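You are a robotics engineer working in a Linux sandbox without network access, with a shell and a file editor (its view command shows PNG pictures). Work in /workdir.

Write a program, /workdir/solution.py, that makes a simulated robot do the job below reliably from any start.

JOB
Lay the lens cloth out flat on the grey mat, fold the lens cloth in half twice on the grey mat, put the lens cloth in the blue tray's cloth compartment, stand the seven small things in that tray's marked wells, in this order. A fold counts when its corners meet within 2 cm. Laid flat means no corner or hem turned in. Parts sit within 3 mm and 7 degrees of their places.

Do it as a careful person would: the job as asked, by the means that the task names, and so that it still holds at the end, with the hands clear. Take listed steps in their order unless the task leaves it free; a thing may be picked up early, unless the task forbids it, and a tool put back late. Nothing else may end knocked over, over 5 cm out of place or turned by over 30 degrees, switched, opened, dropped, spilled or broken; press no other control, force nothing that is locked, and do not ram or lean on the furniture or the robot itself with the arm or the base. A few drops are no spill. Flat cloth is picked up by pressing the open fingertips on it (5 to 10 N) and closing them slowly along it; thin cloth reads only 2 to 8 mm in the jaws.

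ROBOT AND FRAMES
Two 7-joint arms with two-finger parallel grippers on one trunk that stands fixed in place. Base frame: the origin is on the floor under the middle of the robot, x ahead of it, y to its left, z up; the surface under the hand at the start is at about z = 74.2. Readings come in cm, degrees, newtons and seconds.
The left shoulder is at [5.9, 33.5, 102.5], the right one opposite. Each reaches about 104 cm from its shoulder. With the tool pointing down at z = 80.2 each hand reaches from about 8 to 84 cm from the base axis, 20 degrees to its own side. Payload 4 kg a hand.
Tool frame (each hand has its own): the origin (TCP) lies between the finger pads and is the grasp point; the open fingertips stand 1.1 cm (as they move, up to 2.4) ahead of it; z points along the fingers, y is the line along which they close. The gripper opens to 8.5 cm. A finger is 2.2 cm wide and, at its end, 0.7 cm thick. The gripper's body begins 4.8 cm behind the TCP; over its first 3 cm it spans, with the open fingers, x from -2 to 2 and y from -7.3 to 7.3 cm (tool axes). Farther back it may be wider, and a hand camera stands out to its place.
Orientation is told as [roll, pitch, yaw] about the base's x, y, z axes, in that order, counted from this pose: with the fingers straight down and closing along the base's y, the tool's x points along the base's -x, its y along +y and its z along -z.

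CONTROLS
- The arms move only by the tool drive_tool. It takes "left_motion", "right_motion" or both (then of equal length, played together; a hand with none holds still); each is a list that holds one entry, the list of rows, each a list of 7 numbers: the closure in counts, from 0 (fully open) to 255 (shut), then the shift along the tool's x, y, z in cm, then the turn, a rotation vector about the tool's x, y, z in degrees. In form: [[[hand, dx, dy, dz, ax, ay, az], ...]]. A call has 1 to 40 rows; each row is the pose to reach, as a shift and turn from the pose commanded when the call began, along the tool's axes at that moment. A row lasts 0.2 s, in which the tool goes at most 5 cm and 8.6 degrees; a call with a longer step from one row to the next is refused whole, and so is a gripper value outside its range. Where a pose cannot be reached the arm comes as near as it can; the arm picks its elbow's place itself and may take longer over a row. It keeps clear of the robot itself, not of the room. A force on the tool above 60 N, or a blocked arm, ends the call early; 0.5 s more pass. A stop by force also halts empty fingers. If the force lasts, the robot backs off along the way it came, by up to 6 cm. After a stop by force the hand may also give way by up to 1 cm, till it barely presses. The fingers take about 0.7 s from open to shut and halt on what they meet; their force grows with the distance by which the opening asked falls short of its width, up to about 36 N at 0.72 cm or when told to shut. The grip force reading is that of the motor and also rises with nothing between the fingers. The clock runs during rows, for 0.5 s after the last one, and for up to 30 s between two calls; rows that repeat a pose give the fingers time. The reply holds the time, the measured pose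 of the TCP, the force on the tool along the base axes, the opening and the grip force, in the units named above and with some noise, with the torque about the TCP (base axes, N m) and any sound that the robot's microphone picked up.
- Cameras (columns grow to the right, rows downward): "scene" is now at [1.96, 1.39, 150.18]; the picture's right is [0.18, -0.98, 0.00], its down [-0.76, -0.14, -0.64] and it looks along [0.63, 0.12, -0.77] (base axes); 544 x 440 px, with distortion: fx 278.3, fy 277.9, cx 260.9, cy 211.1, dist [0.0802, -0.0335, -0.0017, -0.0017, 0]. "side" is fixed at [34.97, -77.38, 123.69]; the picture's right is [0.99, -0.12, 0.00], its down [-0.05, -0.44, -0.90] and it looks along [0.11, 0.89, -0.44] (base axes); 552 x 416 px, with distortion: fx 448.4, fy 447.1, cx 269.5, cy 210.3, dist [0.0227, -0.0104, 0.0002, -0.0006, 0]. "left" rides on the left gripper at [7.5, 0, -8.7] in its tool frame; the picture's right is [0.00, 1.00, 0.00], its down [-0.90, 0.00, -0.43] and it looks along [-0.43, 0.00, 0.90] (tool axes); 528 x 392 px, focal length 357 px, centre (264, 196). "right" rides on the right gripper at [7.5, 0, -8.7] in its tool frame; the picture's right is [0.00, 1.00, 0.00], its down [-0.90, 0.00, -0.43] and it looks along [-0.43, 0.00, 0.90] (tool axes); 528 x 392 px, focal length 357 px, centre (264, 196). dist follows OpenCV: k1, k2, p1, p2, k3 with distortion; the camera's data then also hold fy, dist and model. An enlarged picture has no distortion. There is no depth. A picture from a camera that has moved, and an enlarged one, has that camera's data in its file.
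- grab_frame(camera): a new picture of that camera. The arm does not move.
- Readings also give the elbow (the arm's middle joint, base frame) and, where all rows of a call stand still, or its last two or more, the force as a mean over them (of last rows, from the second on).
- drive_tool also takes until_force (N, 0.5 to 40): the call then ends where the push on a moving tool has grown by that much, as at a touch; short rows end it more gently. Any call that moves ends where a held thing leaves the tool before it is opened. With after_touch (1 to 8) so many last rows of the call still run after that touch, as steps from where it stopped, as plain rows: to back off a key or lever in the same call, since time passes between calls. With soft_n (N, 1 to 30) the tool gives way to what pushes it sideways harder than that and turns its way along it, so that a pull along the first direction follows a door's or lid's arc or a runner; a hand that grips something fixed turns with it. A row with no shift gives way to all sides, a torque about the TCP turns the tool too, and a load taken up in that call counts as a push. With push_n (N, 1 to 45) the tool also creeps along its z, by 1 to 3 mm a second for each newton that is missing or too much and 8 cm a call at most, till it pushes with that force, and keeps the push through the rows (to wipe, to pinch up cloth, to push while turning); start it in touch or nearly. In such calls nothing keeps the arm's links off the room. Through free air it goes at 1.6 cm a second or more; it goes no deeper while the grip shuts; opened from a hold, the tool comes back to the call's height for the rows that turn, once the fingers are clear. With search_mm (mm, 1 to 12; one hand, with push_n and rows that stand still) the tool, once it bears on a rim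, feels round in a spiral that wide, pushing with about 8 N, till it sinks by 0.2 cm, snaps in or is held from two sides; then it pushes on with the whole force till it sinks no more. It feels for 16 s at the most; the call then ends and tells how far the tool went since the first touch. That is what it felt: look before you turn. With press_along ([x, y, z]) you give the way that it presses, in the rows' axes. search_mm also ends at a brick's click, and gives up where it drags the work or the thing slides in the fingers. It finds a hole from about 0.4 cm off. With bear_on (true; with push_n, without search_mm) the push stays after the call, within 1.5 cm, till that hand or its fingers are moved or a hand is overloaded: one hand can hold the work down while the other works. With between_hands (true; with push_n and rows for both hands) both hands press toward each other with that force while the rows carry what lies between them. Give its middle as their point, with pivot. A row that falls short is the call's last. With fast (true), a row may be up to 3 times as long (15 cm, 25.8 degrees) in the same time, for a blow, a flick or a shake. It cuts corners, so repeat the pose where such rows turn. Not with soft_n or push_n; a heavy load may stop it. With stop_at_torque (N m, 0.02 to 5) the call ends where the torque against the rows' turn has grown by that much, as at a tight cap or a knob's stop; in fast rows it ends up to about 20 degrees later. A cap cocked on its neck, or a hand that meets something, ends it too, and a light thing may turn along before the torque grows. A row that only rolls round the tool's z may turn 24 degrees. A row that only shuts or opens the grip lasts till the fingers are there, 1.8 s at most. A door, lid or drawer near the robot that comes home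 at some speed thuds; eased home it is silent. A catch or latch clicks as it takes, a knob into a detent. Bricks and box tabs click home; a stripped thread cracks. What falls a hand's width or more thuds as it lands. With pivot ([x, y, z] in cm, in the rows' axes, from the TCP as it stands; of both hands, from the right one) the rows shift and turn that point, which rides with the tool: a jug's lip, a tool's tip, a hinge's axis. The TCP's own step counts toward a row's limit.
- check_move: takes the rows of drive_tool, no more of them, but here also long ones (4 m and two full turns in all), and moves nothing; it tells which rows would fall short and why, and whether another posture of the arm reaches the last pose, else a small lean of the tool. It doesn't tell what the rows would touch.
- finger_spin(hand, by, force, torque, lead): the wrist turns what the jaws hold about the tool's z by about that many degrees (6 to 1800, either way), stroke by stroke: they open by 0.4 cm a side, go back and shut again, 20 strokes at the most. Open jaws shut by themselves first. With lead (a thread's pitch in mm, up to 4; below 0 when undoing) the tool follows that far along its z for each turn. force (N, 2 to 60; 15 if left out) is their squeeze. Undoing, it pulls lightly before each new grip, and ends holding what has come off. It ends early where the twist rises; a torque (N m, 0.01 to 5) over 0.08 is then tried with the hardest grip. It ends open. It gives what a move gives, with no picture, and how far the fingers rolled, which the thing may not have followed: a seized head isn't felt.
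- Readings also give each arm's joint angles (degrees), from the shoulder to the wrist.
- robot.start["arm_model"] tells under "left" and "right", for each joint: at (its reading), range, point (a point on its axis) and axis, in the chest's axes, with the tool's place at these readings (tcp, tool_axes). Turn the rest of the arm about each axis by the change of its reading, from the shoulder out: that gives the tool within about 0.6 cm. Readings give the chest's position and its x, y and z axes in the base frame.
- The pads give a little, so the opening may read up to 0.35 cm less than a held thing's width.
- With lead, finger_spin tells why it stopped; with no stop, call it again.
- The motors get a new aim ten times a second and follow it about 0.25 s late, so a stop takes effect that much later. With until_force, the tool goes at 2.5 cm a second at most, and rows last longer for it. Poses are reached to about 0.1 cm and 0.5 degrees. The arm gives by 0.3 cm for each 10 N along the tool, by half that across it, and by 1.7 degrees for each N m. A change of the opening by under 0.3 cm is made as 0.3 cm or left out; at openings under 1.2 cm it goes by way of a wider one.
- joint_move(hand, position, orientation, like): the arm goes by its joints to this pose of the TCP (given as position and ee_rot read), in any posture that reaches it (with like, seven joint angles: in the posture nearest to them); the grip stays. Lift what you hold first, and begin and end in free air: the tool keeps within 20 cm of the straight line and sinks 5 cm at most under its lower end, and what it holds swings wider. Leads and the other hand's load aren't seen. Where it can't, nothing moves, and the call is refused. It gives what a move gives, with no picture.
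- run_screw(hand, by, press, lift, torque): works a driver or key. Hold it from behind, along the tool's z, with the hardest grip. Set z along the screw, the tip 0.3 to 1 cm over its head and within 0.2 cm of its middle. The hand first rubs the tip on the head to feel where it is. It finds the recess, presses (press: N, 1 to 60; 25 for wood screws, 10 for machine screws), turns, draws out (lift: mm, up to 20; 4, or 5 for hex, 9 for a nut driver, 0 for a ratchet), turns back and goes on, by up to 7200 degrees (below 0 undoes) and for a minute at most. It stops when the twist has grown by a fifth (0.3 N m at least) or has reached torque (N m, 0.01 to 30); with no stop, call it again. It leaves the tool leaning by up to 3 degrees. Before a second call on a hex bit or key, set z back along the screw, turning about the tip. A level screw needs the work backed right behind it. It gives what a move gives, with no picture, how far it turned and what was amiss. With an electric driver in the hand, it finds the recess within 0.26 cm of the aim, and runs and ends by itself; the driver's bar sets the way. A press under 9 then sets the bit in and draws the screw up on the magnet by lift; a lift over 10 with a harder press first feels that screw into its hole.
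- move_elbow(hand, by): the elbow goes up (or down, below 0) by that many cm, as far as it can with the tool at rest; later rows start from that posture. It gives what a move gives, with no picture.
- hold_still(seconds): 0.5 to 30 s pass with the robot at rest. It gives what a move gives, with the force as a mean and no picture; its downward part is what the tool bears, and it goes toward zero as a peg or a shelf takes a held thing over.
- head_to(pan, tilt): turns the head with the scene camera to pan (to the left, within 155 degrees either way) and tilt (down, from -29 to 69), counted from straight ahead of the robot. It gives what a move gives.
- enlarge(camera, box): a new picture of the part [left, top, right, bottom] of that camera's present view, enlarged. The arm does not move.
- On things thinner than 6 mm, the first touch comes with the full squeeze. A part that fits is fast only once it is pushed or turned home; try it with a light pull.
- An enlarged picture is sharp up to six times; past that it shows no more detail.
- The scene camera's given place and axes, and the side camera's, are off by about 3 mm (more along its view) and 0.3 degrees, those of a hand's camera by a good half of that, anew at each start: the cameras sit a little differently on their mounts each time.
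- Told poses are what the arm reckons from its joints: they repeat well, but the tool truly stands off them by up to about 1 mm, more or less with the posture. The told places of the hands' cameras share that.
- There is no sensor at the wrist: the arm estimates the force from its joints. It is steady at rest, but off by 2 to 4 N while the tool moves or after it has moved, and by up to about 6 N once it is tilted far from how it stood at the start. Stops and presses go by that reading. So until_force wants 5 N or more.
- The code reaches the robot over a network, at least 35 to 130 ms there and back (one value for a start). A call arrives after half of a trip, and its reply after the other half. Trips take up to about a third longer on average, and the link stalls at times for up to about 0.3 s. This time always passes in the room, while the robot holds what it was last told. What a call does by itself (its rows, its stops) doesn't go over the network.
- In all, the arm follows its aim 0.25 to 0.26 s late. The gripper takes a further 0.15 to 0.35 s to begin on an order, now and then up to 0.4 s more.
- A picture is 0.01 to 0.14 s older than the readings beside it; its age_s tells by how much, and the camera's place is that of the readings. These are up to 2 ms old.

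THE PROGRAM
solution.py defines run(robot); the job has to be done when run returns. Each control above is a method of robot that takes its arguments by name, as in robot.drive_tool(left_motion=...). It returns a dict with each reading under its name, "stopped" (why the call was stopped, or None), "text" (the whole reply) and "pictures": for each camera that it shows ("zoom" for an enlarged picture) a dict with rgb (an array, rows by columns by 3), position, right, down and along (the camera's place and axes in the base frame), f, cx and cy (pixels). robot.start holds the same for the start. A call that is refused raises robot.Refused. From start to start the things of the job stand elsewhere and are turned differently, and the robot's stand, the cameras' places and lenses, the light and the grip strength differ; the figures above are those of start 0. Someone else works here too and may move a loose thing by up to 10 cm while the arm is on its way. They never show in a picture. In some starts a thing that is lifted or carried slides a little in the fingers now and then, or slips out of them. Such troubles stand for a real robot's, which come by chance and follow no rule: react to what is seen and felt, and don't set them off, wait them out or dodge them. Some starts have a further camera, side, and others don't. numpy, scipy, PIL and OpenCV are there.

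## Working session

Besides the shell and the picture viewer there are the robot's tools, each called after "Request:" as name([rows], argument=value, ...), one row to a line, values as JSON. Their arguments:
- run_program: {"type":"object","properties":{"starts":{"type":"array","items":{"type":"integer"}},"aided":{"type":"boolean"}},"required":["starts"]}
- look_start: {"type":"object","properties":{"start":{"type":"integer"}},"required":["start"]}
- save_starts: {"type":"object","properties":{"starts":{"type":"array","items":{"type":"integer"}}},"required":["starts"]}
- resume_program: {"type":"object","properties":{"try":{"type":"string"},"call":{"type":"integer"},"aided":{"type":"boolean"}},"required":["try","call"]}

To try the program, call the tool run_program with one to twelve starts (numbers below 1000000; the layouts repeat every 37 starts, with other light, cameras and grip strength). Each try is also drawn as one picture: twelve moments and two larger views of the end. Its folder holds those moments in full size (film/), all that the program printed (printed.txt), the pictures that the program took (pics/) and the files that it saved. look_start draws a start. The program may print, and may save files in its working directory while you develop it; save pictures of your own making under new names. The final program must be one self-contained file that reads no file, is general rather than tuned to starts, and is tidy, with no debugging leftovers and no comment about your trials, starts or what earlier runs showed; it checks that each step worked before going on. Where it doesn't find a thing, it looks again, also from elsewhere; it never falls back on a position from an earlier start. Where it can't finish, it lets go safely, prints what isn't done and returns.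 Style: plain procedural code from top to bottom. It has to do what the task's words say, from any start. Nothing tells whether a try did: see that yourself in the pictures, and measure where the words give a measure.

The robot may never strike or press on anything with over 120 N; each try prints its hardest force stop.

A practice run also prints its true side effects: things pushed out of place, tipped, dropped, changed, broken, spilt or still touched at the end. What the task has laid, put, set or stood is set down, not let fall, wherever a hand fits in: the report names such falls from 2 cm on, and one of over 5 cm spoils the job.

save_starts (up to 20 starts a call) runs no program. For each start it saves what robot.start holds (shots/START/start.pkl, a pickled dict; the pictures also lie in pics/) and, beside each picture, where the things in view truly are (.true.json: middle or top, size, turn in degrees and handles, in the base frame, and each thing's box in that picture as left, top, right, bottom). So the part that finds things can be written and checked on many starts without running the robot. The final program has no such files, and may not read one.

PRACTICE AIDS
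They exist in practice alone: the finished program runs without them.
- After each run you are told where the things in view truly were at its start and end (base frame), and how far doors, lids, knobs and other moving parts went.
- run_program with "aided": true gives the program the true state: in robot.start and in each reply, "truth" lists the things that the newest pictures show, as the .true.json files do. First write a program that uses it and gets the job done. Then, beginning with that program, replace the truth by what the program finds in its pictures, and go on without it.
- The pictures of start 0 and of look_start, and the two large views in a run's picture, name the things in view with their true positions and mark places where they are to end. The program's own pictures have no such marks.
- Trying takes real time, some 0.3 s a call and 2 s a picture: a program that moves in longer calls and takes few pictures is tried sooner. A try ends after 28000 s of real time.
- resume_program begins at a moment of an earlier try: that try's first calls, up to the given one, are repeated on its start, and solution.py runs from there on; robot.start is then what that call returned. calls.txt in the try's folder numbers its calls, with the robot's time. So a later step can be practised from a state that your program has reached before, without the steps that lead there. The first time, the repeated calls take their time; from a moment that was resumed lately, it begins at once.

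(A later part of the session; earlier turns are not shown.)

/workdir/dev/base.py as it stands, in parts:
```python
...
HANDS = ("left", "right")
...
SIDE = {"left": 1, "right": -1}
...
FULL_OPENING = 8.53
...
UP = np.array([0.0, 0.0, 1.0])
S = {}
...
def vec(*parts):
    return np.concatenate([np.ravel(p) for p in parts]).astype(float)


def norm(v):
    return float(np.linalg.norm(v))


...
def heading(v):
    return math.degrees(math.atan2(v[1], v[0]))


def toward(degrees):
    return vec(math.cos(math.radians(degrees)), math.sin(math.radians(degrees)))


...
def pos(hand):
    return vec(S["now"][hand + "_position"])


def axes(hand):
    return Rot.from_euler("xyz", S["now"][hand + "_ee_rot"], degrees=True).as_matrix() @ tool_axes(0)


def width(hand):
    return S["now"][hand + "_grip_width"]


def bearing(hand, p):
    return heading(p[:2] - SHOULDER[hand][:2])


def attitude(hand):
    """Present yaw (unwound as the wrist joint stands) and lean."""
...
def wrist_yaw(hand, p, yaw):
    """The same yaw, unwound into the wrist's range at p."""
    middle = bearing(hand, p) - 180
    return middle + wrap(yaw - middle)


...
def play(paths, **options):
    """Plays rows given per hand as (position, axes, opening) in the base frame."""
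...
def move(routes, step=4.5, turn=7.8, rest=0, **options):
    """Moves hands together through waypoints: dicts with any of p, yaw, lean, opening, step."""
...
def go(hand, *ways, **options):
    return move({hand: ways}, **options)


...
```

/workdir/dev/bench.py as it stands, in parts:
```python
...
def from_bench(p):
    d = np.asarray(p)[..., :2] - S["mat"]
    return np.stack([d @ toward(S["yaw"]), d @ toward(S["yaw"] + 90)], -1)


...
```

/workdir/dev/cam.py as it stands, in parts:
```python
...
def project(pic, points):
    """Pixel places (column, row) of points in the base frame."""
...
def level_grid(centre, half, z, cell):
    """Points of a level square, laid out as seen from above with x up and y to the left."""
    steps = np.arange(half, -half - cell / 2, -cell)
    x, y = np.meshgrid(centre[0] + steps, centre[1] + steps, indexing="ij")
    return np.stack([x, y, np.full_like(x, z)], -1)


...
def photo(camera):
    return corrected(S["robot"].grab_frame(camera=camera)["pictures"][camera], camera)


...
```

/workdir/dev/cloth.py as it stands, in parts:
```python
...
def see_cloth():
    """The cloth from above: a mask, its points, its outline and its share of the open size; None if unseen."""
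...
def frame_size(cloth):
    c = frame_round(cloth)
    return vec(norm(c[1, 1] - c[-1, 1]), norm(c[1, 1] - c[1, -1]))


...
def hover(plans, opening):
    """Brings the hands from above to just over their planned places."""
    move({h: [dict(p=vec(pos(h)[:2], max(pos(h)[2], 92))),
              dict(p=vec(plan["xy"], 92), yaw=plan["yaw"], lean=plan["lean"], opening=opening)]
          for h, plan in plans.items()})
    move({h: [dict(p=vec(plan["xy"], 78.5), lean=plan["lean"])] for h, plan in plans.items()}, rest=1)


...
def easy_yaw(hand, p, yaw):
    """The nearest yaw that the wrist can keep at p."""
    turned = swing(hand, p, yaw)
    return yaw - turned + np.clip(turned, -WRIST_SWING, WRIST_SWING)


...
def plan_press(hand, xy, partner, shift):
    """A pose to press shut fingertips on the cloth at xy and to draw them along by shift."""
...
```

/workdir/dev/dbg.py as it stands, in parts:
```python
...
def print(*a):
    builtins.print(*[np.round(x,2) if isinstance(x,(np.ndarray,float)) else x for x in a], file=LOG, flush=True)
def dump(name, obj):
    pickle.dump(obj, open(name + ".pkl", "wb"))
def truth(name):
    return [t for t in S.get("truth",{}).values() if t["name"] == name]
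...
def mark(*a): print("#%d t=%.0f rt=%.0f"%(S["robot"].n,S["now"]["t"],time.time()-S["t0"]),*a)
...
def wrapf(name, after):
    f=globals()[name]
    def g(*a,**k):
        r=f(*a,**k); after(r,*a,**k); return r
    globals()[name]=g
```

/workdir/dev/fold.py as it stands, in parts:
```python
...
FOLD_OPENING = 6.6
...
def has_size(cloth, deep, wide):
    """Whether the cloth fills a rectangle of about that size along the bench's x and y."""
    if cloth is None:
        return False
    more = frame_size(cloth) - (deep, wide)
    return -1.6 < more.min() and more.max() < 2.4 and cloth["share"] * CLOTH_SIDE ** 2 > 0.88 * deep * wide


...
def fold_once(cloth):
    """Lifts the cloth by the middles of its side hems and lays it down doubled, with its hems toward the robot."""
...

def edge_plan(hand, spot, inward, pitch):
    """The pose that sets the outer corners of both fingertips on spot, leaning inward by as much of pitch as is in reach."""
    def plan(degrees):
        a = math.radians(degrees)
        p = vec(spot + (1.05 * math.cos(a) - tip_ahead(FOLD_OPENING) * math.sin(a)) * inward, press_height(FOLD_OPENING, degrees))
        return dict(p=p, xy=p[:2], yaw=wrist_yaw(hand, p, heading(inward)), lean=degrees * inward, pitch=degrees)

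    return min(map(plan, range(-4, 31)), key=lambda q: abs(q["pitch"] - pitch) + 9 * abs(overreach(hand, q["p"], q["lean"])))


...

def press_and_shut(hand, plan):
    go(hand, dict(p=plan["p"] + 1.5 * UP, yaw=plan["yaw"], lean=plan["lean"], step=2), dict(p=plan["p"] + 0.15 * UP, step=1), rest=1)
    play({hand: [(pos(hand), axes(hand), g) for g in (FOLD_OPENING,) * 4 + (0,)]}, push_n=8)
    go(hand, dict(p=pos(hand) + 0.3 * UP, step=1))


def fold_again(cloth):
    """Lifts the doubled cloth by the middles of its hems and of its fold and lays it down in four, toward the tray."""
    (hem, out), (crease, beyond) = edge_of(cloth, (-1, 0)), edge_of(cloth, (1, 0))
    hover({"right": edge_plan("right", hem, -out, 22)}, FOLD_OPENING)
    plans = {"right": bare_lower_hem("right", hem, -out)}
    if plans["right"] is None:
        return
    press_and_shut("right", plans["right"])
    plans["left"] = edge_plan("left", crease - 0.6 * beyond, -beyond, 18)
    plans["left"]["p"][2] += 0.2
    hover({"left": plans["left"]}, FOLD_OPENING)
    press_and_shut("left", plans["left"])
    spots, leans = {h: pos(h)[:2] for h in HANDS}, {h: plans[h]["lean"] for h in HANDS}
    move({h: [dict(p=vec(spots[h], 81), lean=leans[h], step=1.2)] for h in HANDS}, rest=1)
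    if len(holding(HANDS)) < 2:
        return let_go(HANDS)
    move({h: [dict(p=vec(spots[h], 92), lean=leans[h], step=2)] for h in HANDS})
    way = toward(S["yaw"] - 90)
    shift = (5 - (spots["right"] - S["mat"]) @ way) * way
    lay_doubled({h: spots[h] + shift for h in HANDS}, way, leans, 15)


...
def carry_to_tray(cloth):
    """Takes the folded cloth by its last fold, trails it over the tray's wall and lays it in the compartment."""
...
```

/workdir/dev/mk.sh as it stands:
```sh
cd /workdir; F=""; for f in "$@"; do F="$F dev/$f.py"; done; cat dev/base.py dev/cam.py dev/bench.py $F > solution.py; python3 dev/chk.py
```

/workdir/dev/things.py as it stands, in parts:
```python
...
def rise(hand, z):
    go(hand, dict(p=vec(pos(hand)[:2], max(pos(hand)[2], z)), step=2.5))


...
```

```bash
cd /workdir; for d in runs/041_*; do echo == $d; grep -E "FLAT|FOLD|fold|late|flat|TRAY" $d/log.txt | cut -c1-200 | tail -4;  done; cat dev/e42.py
```

```text
== runs/041_start13
#110 t=256 rt=716 FLAT 2 {'op1': 5.5, 'tilt': 35, 'lean': 32, 'op2': 6.4, 'bite': 0.4}
#129 t=294 rt=837 FOLD1 True [[-13.8, -7.5, 74.3], [-15.4, -7.1, 74.6], [14.9, -5.8, 74.7], [13.4, -8.4, 74.3]] pairs 1.65 3.05 XY 30.43
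#190 t=402 rt=1132 FOLD2 False [[2.1, -6.0, 74.6], [0.4, -6.4, 74.3], [0.3, -6.6, 74.9], [0.6, -4.4, 74.6]] pairs 1.75 2.24 XY 2.24
#211 t=440 rt=1315 TRAY [[-0.4, -26.0, 74.5], [-1.8, -29.1, 74.5], [-1.2, -27.5, 74.6], [-2.4, -28.6, 74.8]] pairs 3.4 1.63 XY 3.4
== runs/041_start131
#131 t=287 rt=709 FLAT 4 {'op1': 5.5, 'tilt': 0, 'lean': 32, 'op2': 6.4, 'bite': 0.4}
#150 t=326 rt=834 FOLD1 False [[-13.1, -5.4, 74.3], [-14.1, -7.6, 74.3], [16.1, -2.0, 75.2], [15.7, -7.1, 74.3]] pairs 2.42 5.12 XY 30.75
#204 t=418 rt=1119 FOLD2 True [[0.4, -4.2, 74.5], [1.7, -1.1, 74.7], [0.9, -3.2, 75.2], [0.2, -2.9, 74.9]] pairs 3.36 0.76 XY 3.36
#225 t=455 rt=1277 TRAY [[0.4, -22.2, 75.9], [-1.8, -22.6, 77.4], [-7.3, -21.7, 80.3], [1.3, -31.0, 74.6]] pairs 2.24 12.67 XY 12.67
== runs/041_start20
#176 t=416 rt=1179 FLAT 7 {'op1': 6.6, 'tilt': 35, 'lean': 32, 'op2': 6.4, 'bite': 0.4}
#195 t=453 rt=1322 FOLD1 True [[-14.4, -5.9, 74.3], [-14.3, -5.7, 74.4], [14.0, -6.1, 75.0], [14.9, -6.1, 75.2]] pairs 0.22 0.9 XY 29.3
#255 t=552 rt=1596 late
== runs/041_start28
#119 t=257 rt=717 FLAT 3 {'op1': 6.6, 'tilt': 35, 'lean': 20, 'op2': 6.4, 'bite': 0.4}
#138 t=296 rt=847 FOLD1 True [[14.7, 6.2, 74.3], [15.2, 5.9, 74.4], [-14.9, 5.7, 74.4], [-14.1, 8.2, 74.7]] pairs 0.58 2.62 XY 30.1
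#185 t=374 rt=1096 FOLD2 True [[11.7, 6.4, 74.6], [12.0, 5.7, 75.3], [12.5, 5.9, 74.4], [10.0, 5.7, 75.1]] pairs 0.76 2.51 XY 2.51
#206 t=415 rt=1289 TRAY [[-13.4, -27.8, 75.0], [-11.6, -27.3, 75.7], [-13.5, -27.4, 74.7], [-13.7, -28.8, 74.5]] pairs 1.84 1.41 XY 2.52
== runs/041_start3
#208 t=511 rt=1504 late
== runs/041_start40
#101 t=230 rt=671 FLAT 1 {'op1': 6.6, 'tilt': 0, 'lean': 32, 'op2': 6.4, 'bite': 0.4}
#120 t=269 rt=791 FOLD1 False [[-14.7, -6.5, 74.3], [-13.3, -6.4, 74.4], [15.2, -6.6, 74.6], [15.3, -4.4, 76.5]] pairs 1.4 2.2 XY 30.07
#195 t=411 rt=1145 FOLD2 True [[4.2, -8.7, 74.3], [4.8, -6.9, 74.3], [5.7, -8.0, 74.9], [5.5, -7.1, 76.5]] pairs 1.9 0.92 XY 2.06
#216 t=450 rt=1329 TRAY [[-0.0, -27.4, 74.5], [-3.2, -28.7, 74.5], [0.1, -27.3, 74.8], [0.7, -29.0, 75.7]] pairs 3.45 1.8 XY 3.91
== runs/041_start45
#107 t=245 rt=615 FLAT 0 {'op1': 5.5, 'tilt': 0, 'lean': 20, 'op2': 6.4, 'bite': 0.4}
#126 t=284 rt=741 FOLD1 True [[14.8, 7.0, 74.4], [15.0, 5.7, 74.4], [-13.5, 6.3, 74.3], [-14.3, 7.3, 75.1]] pairs 1.32 1.28 XY 29.34
#180 t=374 rt=1003 FOLD2 True [[5.5, 7.4, 75.0], [3.7, 6.2, 74.9], [5.7, 5.6, 75.5], [5.9, 5.5, 74.3]] pairs 2.16 0.22 XY 2.31
#201 t=421 rt=1227 TRAY [[-13.7, -26.3, 74.9], [-12.4, -28.0, 74.8], [-11.9, -25.8, 75.6], [-11.2, -25.0, 74.5]] pairs 2.14 1.06 XY 3.23
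== runs/041_start50
#110 t=244 rt=732 FLAT 5 {'op1': 6.6, 'tilt': 0, 'lean': 20, 'op2': 6.4, 'bite': 0.4}
#129 t=285 rt=864 FOLD1 True [[-14.5, -5.6, 74.4], [-14.5, -5.3, 75.6], [15.1, -6.0, 74.8], [14.6, -6.3, 74.8]] pairs 0.3 0.58 XY 29.61
#176 t=363 rt=1096 FOLD2 True [[-0.2, -6.6, 74.4], [-0.7, -6.2, 74.3], [1.6, -5.5, 75.0], [-0.1, -5.3, 74.7]] pairs 0.64 1.71 XY 2.4
#197 t=408 rt=1317 TRAY [[-0.1, -23.8, 74.5], [-0.8, -23.6, 74.5], [-0.2, -25.3, 75.8], [-0.9, -26.6, 75.0]] pairs 0.73 1.48 XY 3.0
== runs/041_start57
#134 t=294 rt=800 FLAT 6 {'op1': 5.5, 'tilt': 35, 'lean': 20, 'op2': 6.4, 'bite': 0.4}
#153 t=334 rt=920 FOLD1 True [[-16.8, -6.1, 74.6], [-15.2, -5.9, 74.5], [12.3, -9.0, 75.1], [14.5, -6.3, 74.4]] pairs 1.61 3.48 XY 31.3
#198 t=420 rt=1169 FOLD2 True [[5.1, -5.7, 74.3], [1.9, -7.9, 74.4], [2.4, -8.6, 74.9], [2.0, -8.4, 74.9]] pairs 3.94 0.45 XY 4.18
#219 t=459 rt=1359 TRAY [[-1.0, -25.3, 74.5], [0.5, -31.0, 74.6], [1.1, -28.1, 75.2], [1.6, -29.2, 74.8]] pairs 5.89 1.21 XY 5.89
== runs/041_start8
#283 t=618 rt=1573 late
== runs/041_start9
#217 t=495 rt=1297 FLAT 8 {'op1': 5.5, 'tilt': 0, 'lean': 20, 'op2': 6.4, 'bite': 0.4}
#236 t=535 rt=1412 FOLD1 True [[-14.6, -2.6, 76.1], [-14.2, -8.5, 74.7], [14.1, -6.0, 74.3], [14.7, -8.5, 75.2]] pairs 5.91 2.57 XY 29.89
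#269 t=597 rt=1545 late
== runs/041_start94
#254 t=550 rt=1598 late
def run(robot):
    restore(robot); way,inw,mid,half=geo40(); cloth=see_cloth(); far=outline_beyond(cloth,mid,inw); near=outline_beyond(cloth,mid,-inw); print(norm(far-near))
    pairs("start"); M=vec(mid,75)
    rake("right",near+2.0*inw,0.8*inw,6.6); pairs("raked")
    pic=hand_view("right",vec(near,74.4),20,heading(inw)); cv2.imwrite("s00.png",pic["rgb"][...,::-1])
    depth=np.arange(-2.5,4,0.05); out=-inw
    lines=np.array([[vec(near-d*out+a*left_of(out),74.35) for d in depth] for a in (-3.8,-3.5,3.5,3.8)])
    e=depth[np.argmax(sample(pic,pinkness(pic),lines)>0.5,axis=1)]; print("   hem",e); hem=near-e.mean()*out
    spots,leans=hem_first(hem,far,"right")
    lay_doubled({h: spots[h] +7*way for h in HANDS}, way, leans, 25); park(); shot(M,12,"end"); pairs("end"); shot(M,12,"end","side")
```

```bash
cd /workdir; for r in 052 053 054 055 056 057 058 059 060; do echo == $r; cat runs/${r}_start40/log.txt | cut -c1-170 | grep -v "^up" | head -12; done; cat dev/e41.py dev/e40.py; grep -n "def hem_first" -A22 dev/ecommon.py
```

```text
== 052
#6 t=330 rt=34 down [[-8.5, 9.6, 77.3], [-8.1, 9.6, 77.1], [-8.5, 16.4, 74.3], [-8.6, 16.8, 74.3]] pairs 0.4 0.41 XY 7.22 top 78.1
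#8 t=334 rt=52 Qopen [[-9.7, 8.0, 75.0], [-9.3, 7.3, 74.9], [-8.5, 16.4, 74.3], [-8.6, 16.8, 74.3]] pairs 0.81 0.41 XY 9.53 top 76.7
#10 t=334 rt=54 Qopen [[-9.7, 8.0, 75.0], [-9.3, 7.3, 74.9], [-8.5, 16.4, 74.3], [-8.6, 16.8, 74.3]] pairs 0.81 0.41 XY 9.53 top 76.7
#12 t=337 rt=61 away [[-9.6, 7.9, 75.0], [-9.3, 7.3, 74.8], [-8.5, 16.4, 74.3], [-8.6, 16.8, 74.3]] pairs 0.67 0.41 XY 9.53 top 76.5
#15 t=343 rt=67 end [[-9.6, 7.9, 75.0], [-9.3, 7.3, 74.8], [-8.5, 16.4, 74.3], [-8.6, 16.8, 74.3]] pairs 0.67 0.41 XY 9.53 top 76.5
== 053
#6 t=339 rt=9 before [[-9.1, 10.8, 75.6], [-9.0, 11.4, 75.9], [-8.6, 16.4, 74.3], [-8.6, 16.8, 74.3]] pairs 0.61 0.4 XY 6.02 top 76.0
#8 t=339 rt=11 before [[-9.1, 10.8, 75.6], [-9.0, 11.4, 75.9], [-8.6, 16.4, 74.3], [-8.6, 16.8, 74.3]] pairs 0.61 0.4 XY 6.02 top 76.0
#11 t=347 rt=31   arc 0.5 [[-9.0, 11.1, 75.7], [-8.8, 11.8, 76.5], [-8.6, 16.4, 74.3], [-8.6, 16.8, 74.3]] pairs 0.73 0.4 XY 5.71 top 76.5
#13 t=349 rt=40   arc 0.9 [[-9.1, 10.9, 75.8], [-8.5, 16.1, 76.6], [-8.6, 16.4, 74.3], [-8.7, 16.8, 74.3]] pairs 5.23 0.41 XY 5.91 top 76.9
#15 t=351 rt=52   arc 1.7 [[-9.2, 10.9, 75.5], [-8.5, 16.9, 75.1], [-8.6, 16.4, 74.3], [-8.7, 16.8, 74.3]] pairs 6.04 0.41 XY 6.04 top 77.4
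#17 t=352 rt=60   arc 3.2 [[-9.1, 10.9, 75.6], [-8.5, 16.9, 75.2], [-8.6, 16.4, 74.3], [-8.7, 16.8, 74.3]] pairs 6.03 0.41 XY 6.03 top 77.2
#19 t=354 rt=69   arc 6.5 [[-9.1, 10.9, 75.6], [-8.5, 16.9, 75.2], [-8.6, 16.4, 74.3], [-8.7, 16.8, 74.3]] pairs 6.03 0.41 XY 6.03 top 77.2
#22 t=362 rt=83 end [[-9.1, 10.9, 75.6], [-8.5, 16.9, 75.2], [-8.6, 16.4, 74.3], [-8.7, 16.8, 74.3]] pairs 6.03 0.41 XY 6.03 top 77.2
#24 t=362 rt=85 end [[-9.1, 10.9, 75.6], [-8.5, 16.9, 75.2], [-8.6, 16.4, 74.3], [-8.7, 16.8, 74.3]] pairs 6.03 0.41 XY 6.03 top 77.2
== 054
scoop r 317.9 [49.23, 5.77, 76.67] -185 [ 0. -3.] F [-0.2, 4.6, 7.7] w 0.36 10.5 
#8 t=318 rt=28 scooped
#9 t=321 rt=39 top
#11 t=324 rt=51 held [[-11.0, -12.9, 74.3], [-10.8, -13.0, 74.3], [-10.2, -4.2, 81.7], [-9.9, -4.5, 82.7]] pairs 0.22 0.42 XY 8.82 top 84.2
#13 t=324 rt=54 held [[-11.0, -12.9, 74.3], [-10.8, -13.0, 74.3], [-10.2, -4.2, 81.8], [-9.9, -4.5, 82.7]] pairs 0.22 0.42 XY 8.82 top 84.2
#14 t=324 rt=55 held rel(way,in,z) [[0.0, 0.0, 74.3], [0.1, 0.2, 74.3], [-8.7, 0.1, 81.7], [-8.5, 0.4, 82.7]] XY 8.82 top 84.2
#18 t=331 rt=67 end [[-11.0, -12.9, 74.3], [-10.8, -13.1, 74.3], [-11.1, -6.8, 75.3], [-11.1, -6.0, 75.0]] pairs 0.28 0.8 XY 7.11 top 77.9
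#19 t=331 rt=67 end rel(way,in,z) [[0.0, 0.0, 74.3], [0.2, 0.2, 74.3], [-6.1, -0.6, 75.3], [-6.9, -0.7, 75.0]] XY 7.11 top 77.9
== 055
#6 t=331 rt=33 hung [[-9.9, -7.2, 102.5], [-9.5, -7.1, 102.4], [-8.7, -7.5, 75.3], [-9.2, -7.1, 75.3]] pairs 0.41 0.64 XY 1.24 top 103.1
#7 t=331 rt=34 hung [[-9.9, -7.2, 102.5], [-9.5, -7.1, 102.4], [-8.7, -7.8, 75.3], [-9.3, -7.4, 75.3]] pairs 0.41 0.72 XY 1.34 top 103.1
#10 t=336 rt=55 half [[-9.0, -4.8, 74.6], [-8.2, -6.2, 75.7], [-8.0, 9.4, 86.9], [-8.4, 9.4, 87.0]] pairs 1.61 0.4 XY 15.6 top 87.5
#11 t=336 rt=57 half rel(way,in,z) [[0.0, 0.0, 74.6], [1.3, 0.9, 75.7], [-14.2, -0.2, 86.9], [-14.2, -0.6, 87.0]] XY 15.6 top 87.5
#14 t=340 rt=72 down [[-9.0, -4.8, 74.6], [-8.3, -6.1, 75.7], [-8.8, -1.2, 77.7], [-9.2, -1.2, 77.9]] pairs 1.48 0.4 XY 4.98 top 78.6
#15 t=340 rt=74 down rel(way,in,z) [[0.0, 0.0, 74.6], [1.2, 0.8, 75.7], [-3.6, -0.1, 77.7], [-3.6, -0.5, 77.9]] XY 4.98 top 78.6
#19 t=347 rt=90 end [[-9.0, -5.5, 74.5], [-8.2, -8.0, 75.8], [-8.7, -4.7, 74.8], [-9.6, -4.5, 74.8]] pairs 2.62 0.92 XY 3.77 top 78.5
#20 t=347 rt=91 end rel(way,in,z) [[0.0, 0.0, 74.5], [2.4, 1.0, 75.8], [-0.8, 0.2, 74.8], [-0.9, -0.7, 74.8]] XY 3.77 top 78.5
== 056
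#6 t=332 rt=41 hung [[-10.7, -16.1, 105.1], [-10.2, -16.1, 104.9], [-9.4, -16.0, 77.8], [-10.0, -15.4, 77.8]] pairs 0.5 0.85 XY 1.3 top 105.6
#9 t=339 rt=71 half [[-9.2, -9.6, 74.7], [-9.0, -9.8, 75.5], [-7.8, 9.9, 85.2], [-8.2, 9.8, 85.4]] pairs 0.28 0.41 XY 19.74 top 85.9
#10 t=339 rt=72 half rel(way,in,z) [[0.0, 0.0, 74.7], [0.2, 0.2, 75.5], [-19.5, -0.2, 85.2], [-19.4, -0.6, 85.4]] XY 19.74 top 85.9
F 11.46
#13 t=344 rt=97 down [[-9.3, -9.6, 74.7], [-8.9, -9.8, 75.5], [-9.1, -5.4, 78.1], [-9.5, -5.5, 78.3]] pairs 0.45 0.41 XY 4.4 top 78.9
#14 t=344 rt=98 down rel(way,in,z) [[0.0, 0.0, 74.7], [0.2, 0.4, 75.5], [-4.2, -0.1, 78.1], [-4.1, -0.5, 78.3]] XY 4.4 top 79.0
#19 t=354 rt=132 rel [[-9.3, -9.6, 74.6], [-9.0, -9.9, 75.4], [-8.6, -5.6, 78.7], [-9.1, 0.6, 75.5]] pairs 0.42 6.22 XY 10.5 top 78.7
#20 t=354 rt=132 rel rel(way,in,z) [[0.0, 0.0, 74.6], [0.3, 0.3, 75.4], [-4.0, 0.4, 78.7], [-10.2, -0.6, 75.5]] XY 10.5 top 78.7
  touch tips z 74.74
#26 t=371 rt=182 end [[-9.1, -9.9, 74.3], [-8.8, -13.8, 74.7], [-9.2, -12.1, 74.3], [-10.3, -5.5, 76.6]] pairs 3.91 6.69 XY 8.43 top 77.1
#27 t=371 rt=183 end rel(way,in,z) [[0.0, 0.0, 74.3], [3.9, 0.6, 74.7], [2.2, 0.1, 74.3], [-4.3, -1.6, 76.6]] XY 8.43 top 77.1
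== 057
#6 t=325 rt=29 down [[-11.0, -12.9, 74.3], [-10.8, -13.1, 74.3], [-10.4, -6.4, 76.0], [-7.9, -4.6, 75.8]] pairs 0.28 3.08 XY 8.98 top 78.2
#7 t=325 rt=30 down rel(way,in,z) [[0.0, 0.0, 74.3], [0.2, 0.2, 74.3], [-6.4, 0.1, 76.0], [-8.5, 2.4, 75.8]] XY 8.98 top 78.2
#9 t=328 rt=39 Qopen [[-11.0, -12.9, 74.3], [-10.8, -13.1, 74.3], [-10.5, -4.6, 74.7], [-10.5, -4.4, 74.7]] pairs 0.28 0.2 XY 8.71 top 77.7
#10 t=328 rt=40 Qopen rel(way,in,z) [[0.0, 0.0, 74.3], [0.2, 0.2, 74.3], [-8.3, -0.2, 74.7], [-8.5, -0.2, 74.7]] XY 8.71 top 77.7
#12 t=331 rt=54 away [[-11.0, -12.9, 74.3], [-10.8, -13.1, 74.3], [-10.7, -7.1, 75.7], [-10.0, -6.3, 75.8]] pairs 0.28 1.06 XY 6.85 top 79.1
#15 t=336 rt=63 end [[-11.0, -12.9, 74.3], [-10.8, -13.1, 74.3], [-10.8, -7.0, 75.5], [-10.0, -6.1, 75.5]] pairs 0.28 1.2 XY 7.05 top 79.2
#16 t=336 rt=64 end rel(way,in,z) [[0.0, 0.0, 74.3], [0.2, 0.2, 74.3], [-5.9, -0.3, 75.5], [-6.9, 0.4, 75.5]] XY 7.05 top 79.2
== 058
14.81
shut r 317.8 [54.6, -4.76, 76.73] -185 [1. 0.] F [-0.6, -3.5, 7.5] w 0.55 20.5 
#12 t=319 rt=30 ridge [[-9.7, -12.9, 74.3], [-8.7, -11.2, 74.4], [-7.8, 16.4, 74.3], [-7.1, 14.2, 74.9]] pairs 1.97 2.31 XY 29.36 top 78.1
#13 t=319 rt=32 ridge rel [[0.0, 0.0, 74.3], [-1.8, 0.9, 74.4], [-29.4, -0.5, 74.3], [-27.2, 0.4, 74.9]] P 1.97 2.31 XY 29.36 top 78.1
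#16 t=322 rt=45 left [[-9.7, -12.7, 74.3], [-8.9, -11.1, 74.4], [-7.9, 16.3, 74.3], [-7.3, 14.2, 74.8]] pairs 1.79 2.18 XY 29.06 top 77.0
#17 t=322 rt=46 left rel [[0.0, 0.0, 74.3], [-1.7, 0.7, 74.4], [-29.1, -0.6, 74.3], [-27.0, 0.2, 74.8]] P 1.79 2.18 XY 29.06 top 77.0
shut r 331.2 [48.73, -4.25, 76.73] -185 [0. 0.] F [-0.8, -0.7, 7.3] w 0.25 6.5 
#22 t=335 rt=93 hung [[-4.2, -12.2, 74.3], [-8.5, 1.4, 79.0], [-1.8, 14.1, 74.3], [-7.7, 1.9, 78.9]] pairs 14.26 13.55 XY 26.41 top 92.0
#23 t=335 rt=94 hung rel [[0.0, 0.0, 74.3], [-13.2, -5.4, 79.0], [-26.4, 0.3, 74.3], [-13.8, -4.6, 78.9]] P 14.26 13.55 XY 26.41 top 92.0
#25 t=340 rt=120 down rel [[0.0, 0.0, 74.3], [-11.3, -8.0, 74.3], [-12.8, 2.1, 74.3], [-9.3, -5.6, 74.3]] P 13.86 8.42 XY 13.86 top 79.2
#29 t=349 rt=137 end [[-3.5, -12.1, 74.3], [-10.6, -0.2, 74.3], [-0.4, 0.5, 74.3], [-8.3, -2.4, 74.3]] pairs 13.86 8.42 XY 13.86 top 79.0
#30 t=349 rt=138 end rel [[0.0, 0.0, 74.3], [-11.3, -8.0, 74.3], [-12.8, 2.1, 74.3], [-9.3, -5.6, 74.3]] P 13.86 8.42 XY 13.86 top 79.0
== 059
#7 t=330 rt=54 down [[-8.6, 16.8, 74.3], [-8.5, 16.4, 74.3], [-8.1, 9.3, 78.2], [-8.5, 9.3, 78.4]] pairs 0.41 0.4 XY 7.52 top 79.3
#8 t=330 rt=56 down rel(way,in,z) [[0.0, 0.0, 74.3], [-0.4, 0.1, 74.3], [-7.4, 1.1, 78.2], [-7.5, 0.7, 78.4]] XY 7.52 top 79.3
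#10 t=333 rt=71 Qopen [[-8.6, 16.8, 74.3], [-8.6, 16.4, 74.3], [-9.1, 11.4, 75.7], [-9.1, 11.9, 76.0]] pairs 0.4 0.5 XY 5.42 top 76.0
#11 t=333 rt=73 Qopen rel(way,in,z) [[0.0, 0.0, 74.3], [-0.4, 0.0, 74.3], [-5.4, -0.1, 75.7], [-4.9, -0.1, 76.0]] XY 5.42 top 76.0
#13 t=336 rt=77 away [[-8.6, 16.8, 74.3], [-8.6, 16.4, 74.3], [-9.1, 11.4, 75.7], [-9.1, 11.9, 76.0]] pairs 0.4 0.5 XY 5.42 top 76.0
#16 t=342 rt=83 end [[-8.6, 16.8, 74.3], [-8.6, 16.4, 74.3], [-9.1, 11.4, 75.7], [-9.1, 11.9, 76.0]] pairs 0.4 0.5 XY 5.42 top 76.0
#17 t=342 rt=84 end rel(way,in,z) [[0.0, 0.0, 74.3], [-0.4, 0.0, 74.3], [-5.4, -0.1, 75.7], [-4.9, -0.1, 76.0]] XY 5.42 top 76.0
== 060
#6 t=331 rt=53 down
#8 t=333 rt=71 Qopen [[-8.6, 16.8, 74.3], [-8.5, 16.4, 74.3], [-9.0, 8.3, 74.7], [-9.5, 8.1, 74.6]] pairs 0.41 0.54 XY 8.75 top 77.7
#9 t=333 rt=72 Qopen rel(way,in,z) [[0.0, 0.0, 74.3], [-0.4, 0.1, 74.3], [-8.5, 0.3, 74.7], [-8.7, -0.2, 74.6]] XY 8.75 top 77.7
#11 t=335 rt=82 back [[-8.6, 16.8, 74.3], [-8.5, 16.4, 74.3], [-9.1, 7.3, 74.7], [-9.6, 7.0, 74.6]] pairs 0.41 0.58 XY 9.85 top 77.3
#12 t=335 rt=83 back rel(way,in,z) [[0.0, 0.0, 74.3], [-0.4, 0.1, 74.3], [-9.3, 0.3, 74.8], [-9.6, -0.1, 74.7]] XY 9.64 top 76.9
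#14 t=338 rt=92 away [[-8.6, 16.8, 74.3], [-8.5, 16.4, 74.3], [-9.1, 7.5, 74.9], [-9.4, 7.2, 74.8]] pairs 0.41 0.42 XY 9.63 top 76.8
#17 t=345 rt=103 end [[-8.6, 16.8, 74.3], [-8.5, 16.4, 74.3], [-9.1, 7.5, 74.9], [-9.4, 7.2, 74.8]] pairs 0.41 0.42 XY 9.63 top 76.8
#18 t=345 rt=105 end rel(way,in,z) [[0.0, 0.0, 74.3], [-0.4, 0.1, 74.3], [-9.3, 0.3, 74.9], [-9.6, -0.0, 74.8]] XY 9.63 top 76.8
def run(robot):
    restore(robot); way,inw,mid,half=geo40(); h="right"; Z=0*way; cloth=see_cloth(); far=outline_beyond(cloth,mid,inw); near=outline_beyond(cloth,mid,-inw); print(norm(far-near))
    mid=(far+near)/2; M=vec(mid,75)
    press_shut(h,far-1.5*inw,way); go(h,dict(p=pos(h)+1.0*UP),rest=1); shot(M,17,"ridge"); pairs("ridge"); st("up",h)
    go(h,dict(opening=5),rest=3); go(h,dict(p=vec(far,84))); shot(M,17,"left"); pairs("left")
    press_shut(h,mid,way); go(h,dict(p=vec(mid,92),step=1.5),rest=3); st("up",h); shot(vec(mid,84),13,"hung"); pairs("hung")
    K=mid-7*way
    go(h,*[dict(p=vec(K+b*way,z),lean=25*s*way,step=2) for b,z,s in ((21,92,0),(19,89.5,0.2),(13,85.5,0.5),(7,81.5,0.8),(3,78.7,1),(0,77.4,1))]); pairs("down")
    go(h,dict(opening=2.5),rest=3); go(h,dict(p=pos(h)-5*axes(h)[:,2],step=1.5),dict(p=pos(h)-5*axes(h)[:,2]+8*UP)); park(h); shot(M,12,"end"); pairs("end")
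def run(robot):
    restore(robot); S["opening"]["right"]=0; way,inw,mid,half=geo40(); way=-way; S["way"]=way; c=tc(); S["order"]=list(np.argsort(c[:,2])); h="right"; M=vec(mid+7*way,75); Z=0*way
    tipgo(h,(mid-7*way,78.5,Z),(mid-3*way,81.5,Z),(mid,82.3,Z),(mid+5*way,81.5,Z),(mid+8.3*way,78.8,Z),(mid+9.4*way,75.6,Z),rest=1); mark("down")
    p,R=pos(h),axes(h); y=R[:,1]*np.sign(R[:2,1]@way)
    play({h:[(p-(g/2+0.3)*y,R,g) for g in list(np.linspace(1.3,5,5))+[5]*3]}); shot(M,11,"Qopen"); rel("Qopen")
    go(h,dict(p=pos(h)-1.0*y,step=0.3),rest=2); shot(M,11,"back"); rel("back")
    go(h,dict(p=pos(h)+vec(2*way,2.0),step=0.8),dict(p=pos(h)+vec(8*way,2.0),step=0.8),rest=2); shot(M,11,"away")
    go(h,dict(p=pos(h)+7*UP,step=2)); park(h); shot(M,11,"end"); rel("end")
```

```bash
cd /workdir/runs/067_start40; ls; python3 -c "
import cv2,numpy as np
a=[cv2.imread('s%02d.png'%k) for k in (1,3,6,7)]
a=[cv2.resize(x,(800,640),interpolation=cv2.INTER_CUBIC) for x in a]
cv2.imwrite('/tmp/a.png',np.vstack([np.hstack(a[:2]),np.hstack(a[2:])]))"
```

```text
F1.pkl
F2.pkl
G05.pkl
H02.pkl
H03.pkl
H04.pkl
calls.txt
film
film.png
log.txt
pics
printed.txt
s01.png
s02.png
s03.png
s04.png
s05.png
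s06.png
s07.png
solution.py
```

View /tmp/a.png

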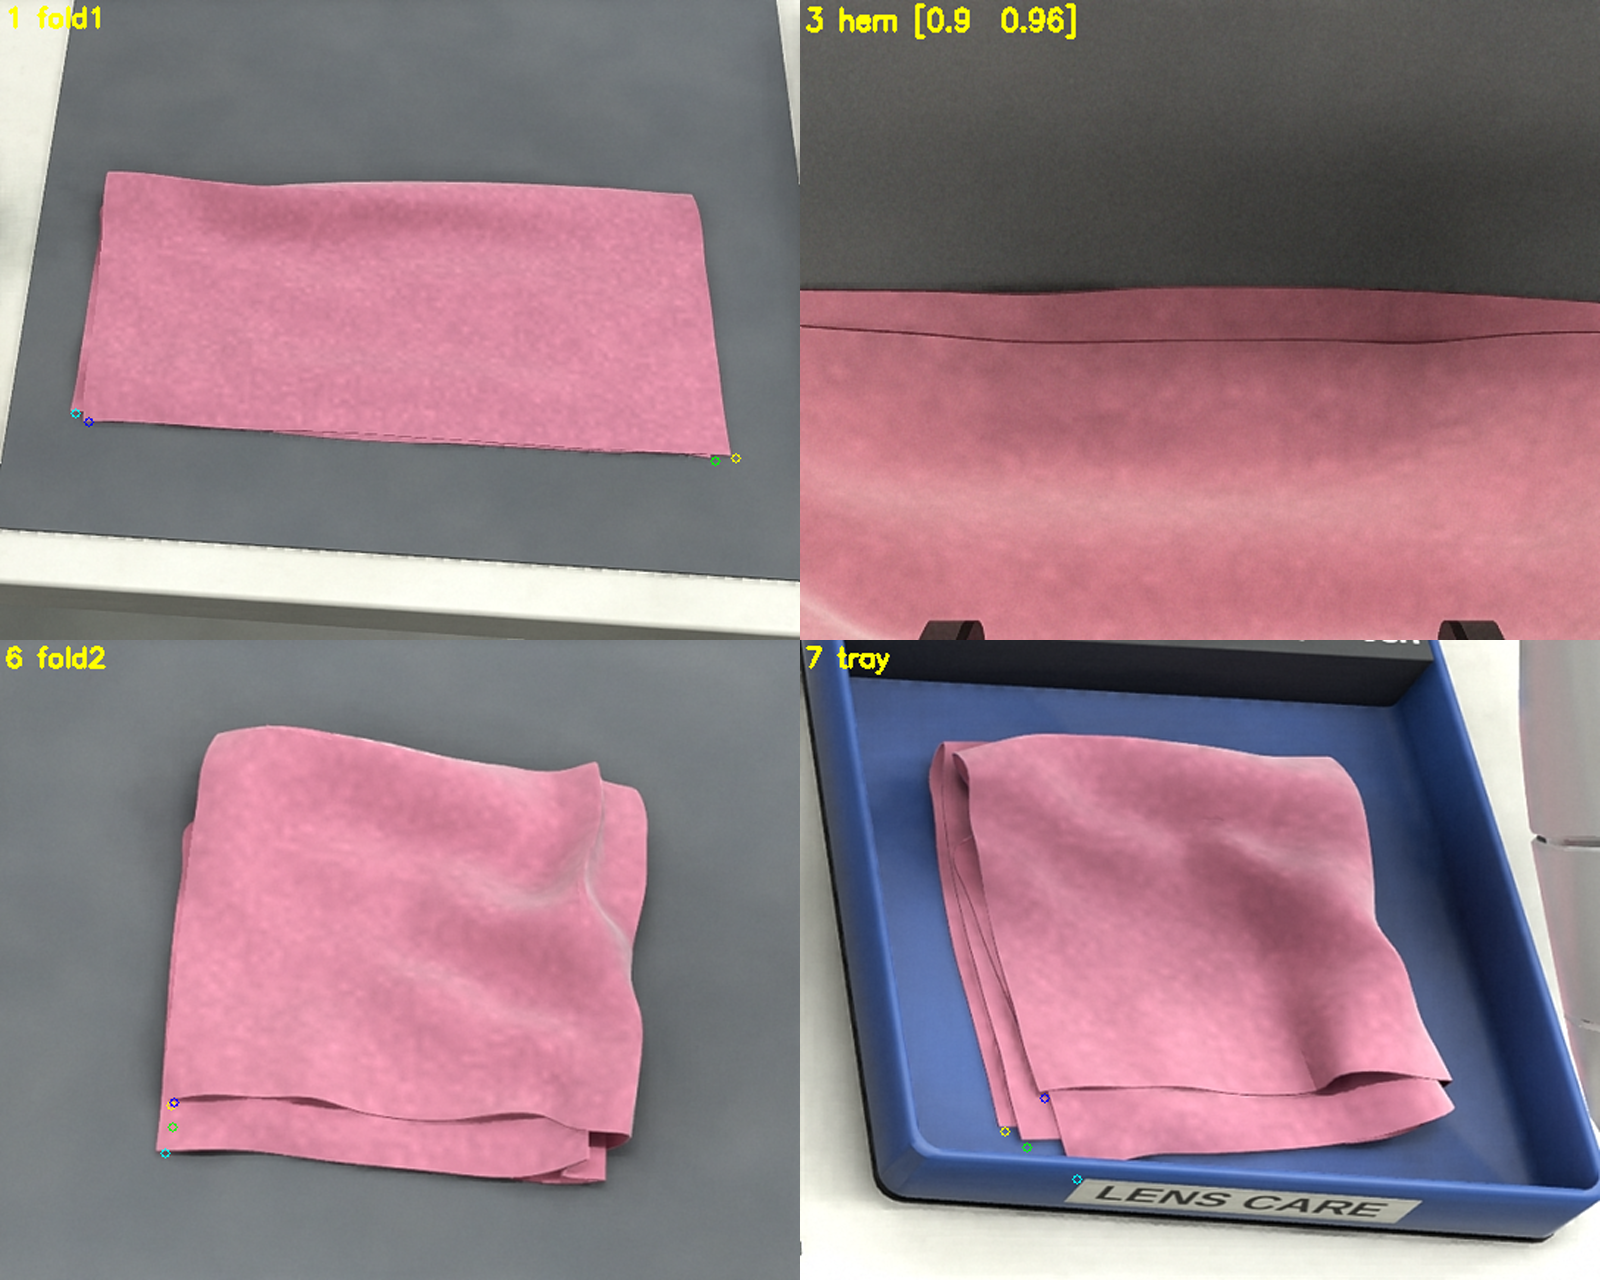

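```bash
cd /workdir; cat dev/e31.py; cp dev/fold.py dev/fold_067.py; python3 - <<'E'
s=open('dev/fold.py').read()
s=s.replace('''def press_and_shut(hand, plan):
    go(hand, dict(p=plan["p"] + 1.5 * UP, yaw=plan["yaw"], lean=plan["lean"], step=2), dict(p=plan["p"] + 0.15 * UP, step=1), rest=1)
    play({hand: [(pos(hand), axes(hand), g) for g in (FOLD_OPENING,) * 4 + (0,)]}, push_n=8)
    go(hand, dict(p=pos(hand) + 0.3 * UP, step=1))
''','''def press_and_shut(plans):
    move({h: [dict(p=plan["p"] + 1.5 * UP, yaw=plan["yaw"], lean=plan["lean"], step=2), dict(p=plan["p"] + 0.15 * UP, step=1)]
          for h, plan in plans.items()}, rest=1)
    play({h: [(pos(h), axes(h), g) for g in (FOLD_OPENING,) * 4 + (0,)] for h in plans}, push_n=8)
    move({h: [dict(p=pos(h) + 0.3 * UP, step=1)] for h in plans})
''')
s=s.replace('''    press_and_shut("right", plans["right"])
    plans["left"] = edge_plan("left", crease - 0.6 * beyond, -beyond, 18)
    plans["left"]["p"][2] += 0.2
    hover({"left": plans["left"]}, FOLD_OPENING)
    press_and_shut("left", plans["left"])
''','''    plans["left"] = edge_plan("left", crease - V["bite"] * beyond, -beyond, V["lean"])
    plans["left"]["p"][2] += 0.1
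    hover({"left": plans["left"]}, FOLD_OPENING)
    if V["both"]:
        press_and_shut(plans)
    else:
        for h in ("right", "left"):
            press_and_shut({h: plans[h]})
''')
s=s.replace('''def edge_plan(''','''def corner_view(hand, corner, inward, slant):
    """An enlarged picture into the corner of the folded cloth from outside, at a slant (as a tangent)."""
    p = vec(corner[:2] + (7.5 - 22.5 * slant) * inward, 88)
    yaw = easy_yaw(hand, p, wrist_yaw(hand, p, heading(inward)))
    p = vec(corner[:2] + (7.5 - 22.5 * slant) * toward(yaw), 88)
    rise(hand, 88)
    go(hand, dict(p=p, yaw=yaw, lean=(0, 0), opening=FULL_OPENING), rest=2)
    return zoom(hand, photo(hand), level_grid(corner[:2] + 3 * inward, 4.5, corner[2], 9))


def stroke(hand, xy, shift):
    """Sets the shut fingertips down on the top layer at xy and draws it along by shift."""
    plan = plan_press(hand, xy, xy + toward(bearing(hand, xy) - 90 * SIDE[hand]), shift)
    go(hand, dict(p=vec(plan["xy"], 86), yaw=plan["yaw"], lean=plan["lean"], opening=0),
       dict(p=vec(plan["xy"], 78.6), lean=plan["lean"], step=3), rest=1)
    go(hand, dict(p=pos(hand) - 3 * UP, step=0.4), until_force=5)
    go(hand, dict(p=pos(hand) - 0.1 * UP), dict(p=pos(hand) + vec(shift, -0.1), step=0.6), rest=1)
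    go(hand, dict(p=pos(hand) + 2 * UP, step=1), dict(p=vec(pos(hand)[:2], 86)))


def edge_plan(''')
open('dev/fold.py','w').write(s)
E
cat > dev/dfold.py <<'E'
V=dict(both=1,bite=0.6,lean=18)
def tc():
    photo("scene"); return np.array(truth("lens cloth")[0]["own_corners"])
def tcs(tag,c=None):
    c=tc() if c is None else c; l=from_bench(c); o=S["order"]; l0=l[o[0]]
    mark(tag,l0.round(1),str(np.c_[l-l0,c[:,2]-74.3][o].round(1).tolist()).replace(" ",""),"P",norm(l[o[0]]-l[o[1]]),norm(l[o[2]]-l[o[3]]),"XY",round(max(norm(a-b) for a in l for b in l),2),"top",truth("lens cloth")[0]["top_z"])
def flat_order():
    """B right, T right, B left, T left"""
    l=from_bench(tc()); m=l.mean(0)
    S["order"]=[int(np.flatnonzero(((l[:,0]>m[0])==a)&((l[:,1]>m[1])==b))[0]) for b in (False,True) for a in (True,False)]
def keepim(tag,pic,extra=None):
    S["ns"]=S.get("ns",0)+1; im=pic["rgb"][...,::-1].copy(); T=truth("lens cloth")
    if T and "order" in S:
        for k,q in enumerate(project(pic,np.array(T[0]["own_corners"])[S["order"]])): cv2.circle(im,tuple(q.round().astype(int).tolist()),3,((0,255,0),(0,255,255),(255,255,0),(255,0,0))[k],1)
    cv2.putText(im,"%d %s"%(S["ns"],tag),(3,18),0,0.6,(0,255,255),2); cv2.imwrite("s%02d.png"%S["ns"],im)
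    dump("P%02d"%S["ns"],dict(tag=tag,pic={k:v for k,v in pic.items() if k!="tone"},white=np.median((pic["rgb"]/np.maximum(pic["tone"],1e-6))[::9,::9].reshape(-1,3),0),mat=S["mat"],yaw=S["yaw"],true=np.array(T[0]["own_corners"])[S["order"]] if T and "order" in S else None,extra=extra))
_zoom=zoom
def zoom(camera,pic,points):
    S["z"]=_zoom(camera,pic,points); return S["z"]
_dl=darkest_line
def darkest_line(d):
    r=_dl(d); S["strength"]=r[1]; return r
def _hems(r,hand,hem,inward):
    print("   hems",from_bench(r[0]).round(2).tolist(),r[1],"strength",S["strength"]); keepim("hem %s"%r[1].round(2),S["z"],(hem,inward))
wrapf("see_hems",_hems)
wrapf("corner_view",lambda r,h,c,i,s:keepim("corner "+h,r,(c,i,s)))
wrapf("press_and_shut",lambda r,ps:[print("   shut",h,"w",width(h),"pitch",p["pitch"],"lean",attitude(h)[1].round(),"err",(pos(h)-p["p"]).round(1)) for h,p in ps.items()] and tcs("  shut"))
wrapf("scoop",lambda r,h,*a:print("   scoop w",width(h)) or tcs("  scooped"))
wrapf("stroke",lambda r,h,xy,s:tcs("  stroke %s %s"%(h[0],s.round(1))))
_ld=lay_doubled
def lay_doubled(ends,*a):
    tcs("  hung"); print("      w",[width(h) for h in HANDS],round(norm(pos("left")-pos("right")),1)); _ld(ends,*a)
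def square_true():
    for n in range(4):
        c=tc()[S["order"]]; offs={"right":(c[1]-c[0])[:2],"left":(c[3]-c[2])[:2]}
        for h,k in (("right",0),("left",2)):
            if n==0 or h==last: corner_view(h,vec(c[k,:2],74.35),toward(S["yaw"]-45*SIDE[h]),0.8)
        last=h=max(HANDS,key=lambda h:norm(offs[h]))
        if norm(offs[h])<0.55 or n==3: break
        stroke(h,c[1 if h=="right" else 3,:2]+3*toward(S["yaw"]-45*SIDE[h]),-offs[h])
def align_true(hand,slant):
    for n in range(3):
        c=tc()[S["order"]]; d=toward(S["yaw"]-45); corner_view(hand,c.mean(0),d,slant)
        off=c[3,:2]-c[:3,:2].mean(0)
        if norm(off)<0.7 or n==2: break
        stroke(hand,c[3,:2]+3*d,-off)
def folds(cloth):
    flat_order(); tcs("FLAT %s"%V); keepim("flat",cloth["pic"])
    fold_once(cloth); folds2()
def folds2():
    cloth=see_cloth(); tcs("FOLD1 %s %s"%(has_size(cloth,15,30),frame_size(cloth).round(1))); keepim("fold1",cloth["pic"])
    if max(abs(frame_size(cloth)-(15,30)))>4: return
    square_true(); folds3()
def folds3():
    cloth=see_cloth(); tcs("SQUARED %s"%frame_size(cloth).round(1))
    fold_again(cloth); cloth=see_cloth(); tcs("FOLD2 %s %s"%(has_size(cloth,15,15),frame_size(cloth).round(1))); keepim("fold2",cloth["pic"])
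    if max(frame_size(cloth))>20: return
    align_true("left",0.8); cloth=see_cloth(); tcs("ALIGNED")
    carry_to_tray(cloth); cloth=see_cloth(); tcs("TRAY %s"%frame_size(cloth).round(1)); keepim("tray",cloth["pic"])
    align_true("right",0.4); tcs("END")
E
cat dev/e47.py; sh dev/mk.sh see things cloth fold dbg dfold e47
```

```text
def run(robot):
    restore(robot); cloth=see_cloth(); flat_order(); shot(vec(S["mat"],74),18,"flat")
    fold_once(cloth); park(); out=-toward(S["yaw"]); c=tc(); mid=vec(c[:,:2].mean(0)-7*out,74); shot(mid,17,"fold1")
    for it in range(3):
        done=True
        for j,h in ((0,"right"),(2,"left")):
            c=tc()[S["order"],:2]; b,t=c[j],c[j+1]; shift=b-t; inw=unit(c[2-j]-b)
            if norm(shift)>0.6:
                done=False; xy=t+3*inw-(3 if shift@out>0 else 9)*out-max(shift@out-2,0)*out
                stroke(h,xy,shift*1.1); tcs("stroke %s"%shift.round(1))
        if done: break
    park(); shot(mid,17,"squared")
def run(robot):
    begin(robot); note(S["robot"].hold_still(seconds=0.5)); pic=photo("scene"); m=truth("grey mat")[0]
    S.update(mat=vec(m["top"][:2]),yaw=m["yaw"]+90.0,hands=list(HANDS),opening={h:width(h) for h in HANDS})
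    S["tray"]=vec(on_bench(-1.5,-32),S["yaw"])
    g=level_grid(S["mat"],18,MAT_TOP,0.5); t=sample(pic,pic["rgb"].astype(np.float32),g).reshape(-1,3); t=t[t[:,0]<1.1*t[:,1]]
    for c in CAMERAS+("side",): S["white"][c]=np.median(t,0)*WHITE_OVER_MAT
    c=tc(); l=from_bench(c); S["order"]=list(np.argsort(l[:,1])[[1,0,3,2]]); folds2()
lines 1623
```

Request:
resume_program(try="066_start40", call=124, aided=true)

```text
start 40: the program ran to its end; ended at 467 s after 144 calls; force stops 0; side effects: none; picture: runs/068_start40/film.png
truly, at the start (base frame, cm): lens cloth middle [67.0, 28.2, 75.9], its own corners [[61.4, 36.9, 74.1], [68.5, 30.5, 74.1], [72.9, 15.4, 74.1], [63.7, 25.0, 76.2]], 20% lying open; grey mat top [51.5, -5.5, 74.2], turned -90.0 degrees; blue tray's cloth compartment top [44.8, -37.5, 74.4], turned -90.0 degrees; air blower middle [49.9, 32.1, 79.2], turned -85.0 degrees; lens fluid bottle middle [42.6, 27.9, 78.6], turned -23.0 degrees; swab tube middle [37.2, 18.6, 78.5], turned -102.0 degrees; pen torch middle [35.2, 23.0, 78.1], turned -118.0 degrees; lens brush middle [44.2, 23.0, 78.4], turned -74.0 degrees; cover glass box middle [48.1, 17.1, 76.5], turned -14.0 degrees; cover glass box middle [37.0, 38.6, 76.5], turned 97.0 degrees
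truly, at the end (base frame, cm): lens cloth middle [44.0, -37.2, 75.1], its own corners [[36.7, -30.8, 74.5], [36.0, -31.1, 74.5], [35.8, -31.2, 74.5], [37.7, -32.3, 75.0]], 24% lying open; grey mat top [51.5, -5.5, 74.2], turned -90.0 degrees; blue tray's cloth compartment top [44.8, -37.5, 74.4], turned -90.0 degrees; air blower middle [49.9, 32.1, 79.2], turned -85.0 degrees; lens fluid bottle middle [42.6, 27.9, 78.6], turned -23.0 degrees; swab tube middle [37.2, 18.6, 78.5], turned -102.0 degrees; pen torch middle [35.2, 23.0, 78.1], turned -118.0 degrees; lens brush middle [44.2, 23.0, 78.4], turned -74.0 degrees; cover glass box middle [48.1, 17.1, 76.5], turned -14.0 degrees; cover glass box middle [37.0, 38.6, 76.5], turned 97.0 degrees; lens care tray middle [50.0, -37.5, 75.7], turned -90.0 degrees
```

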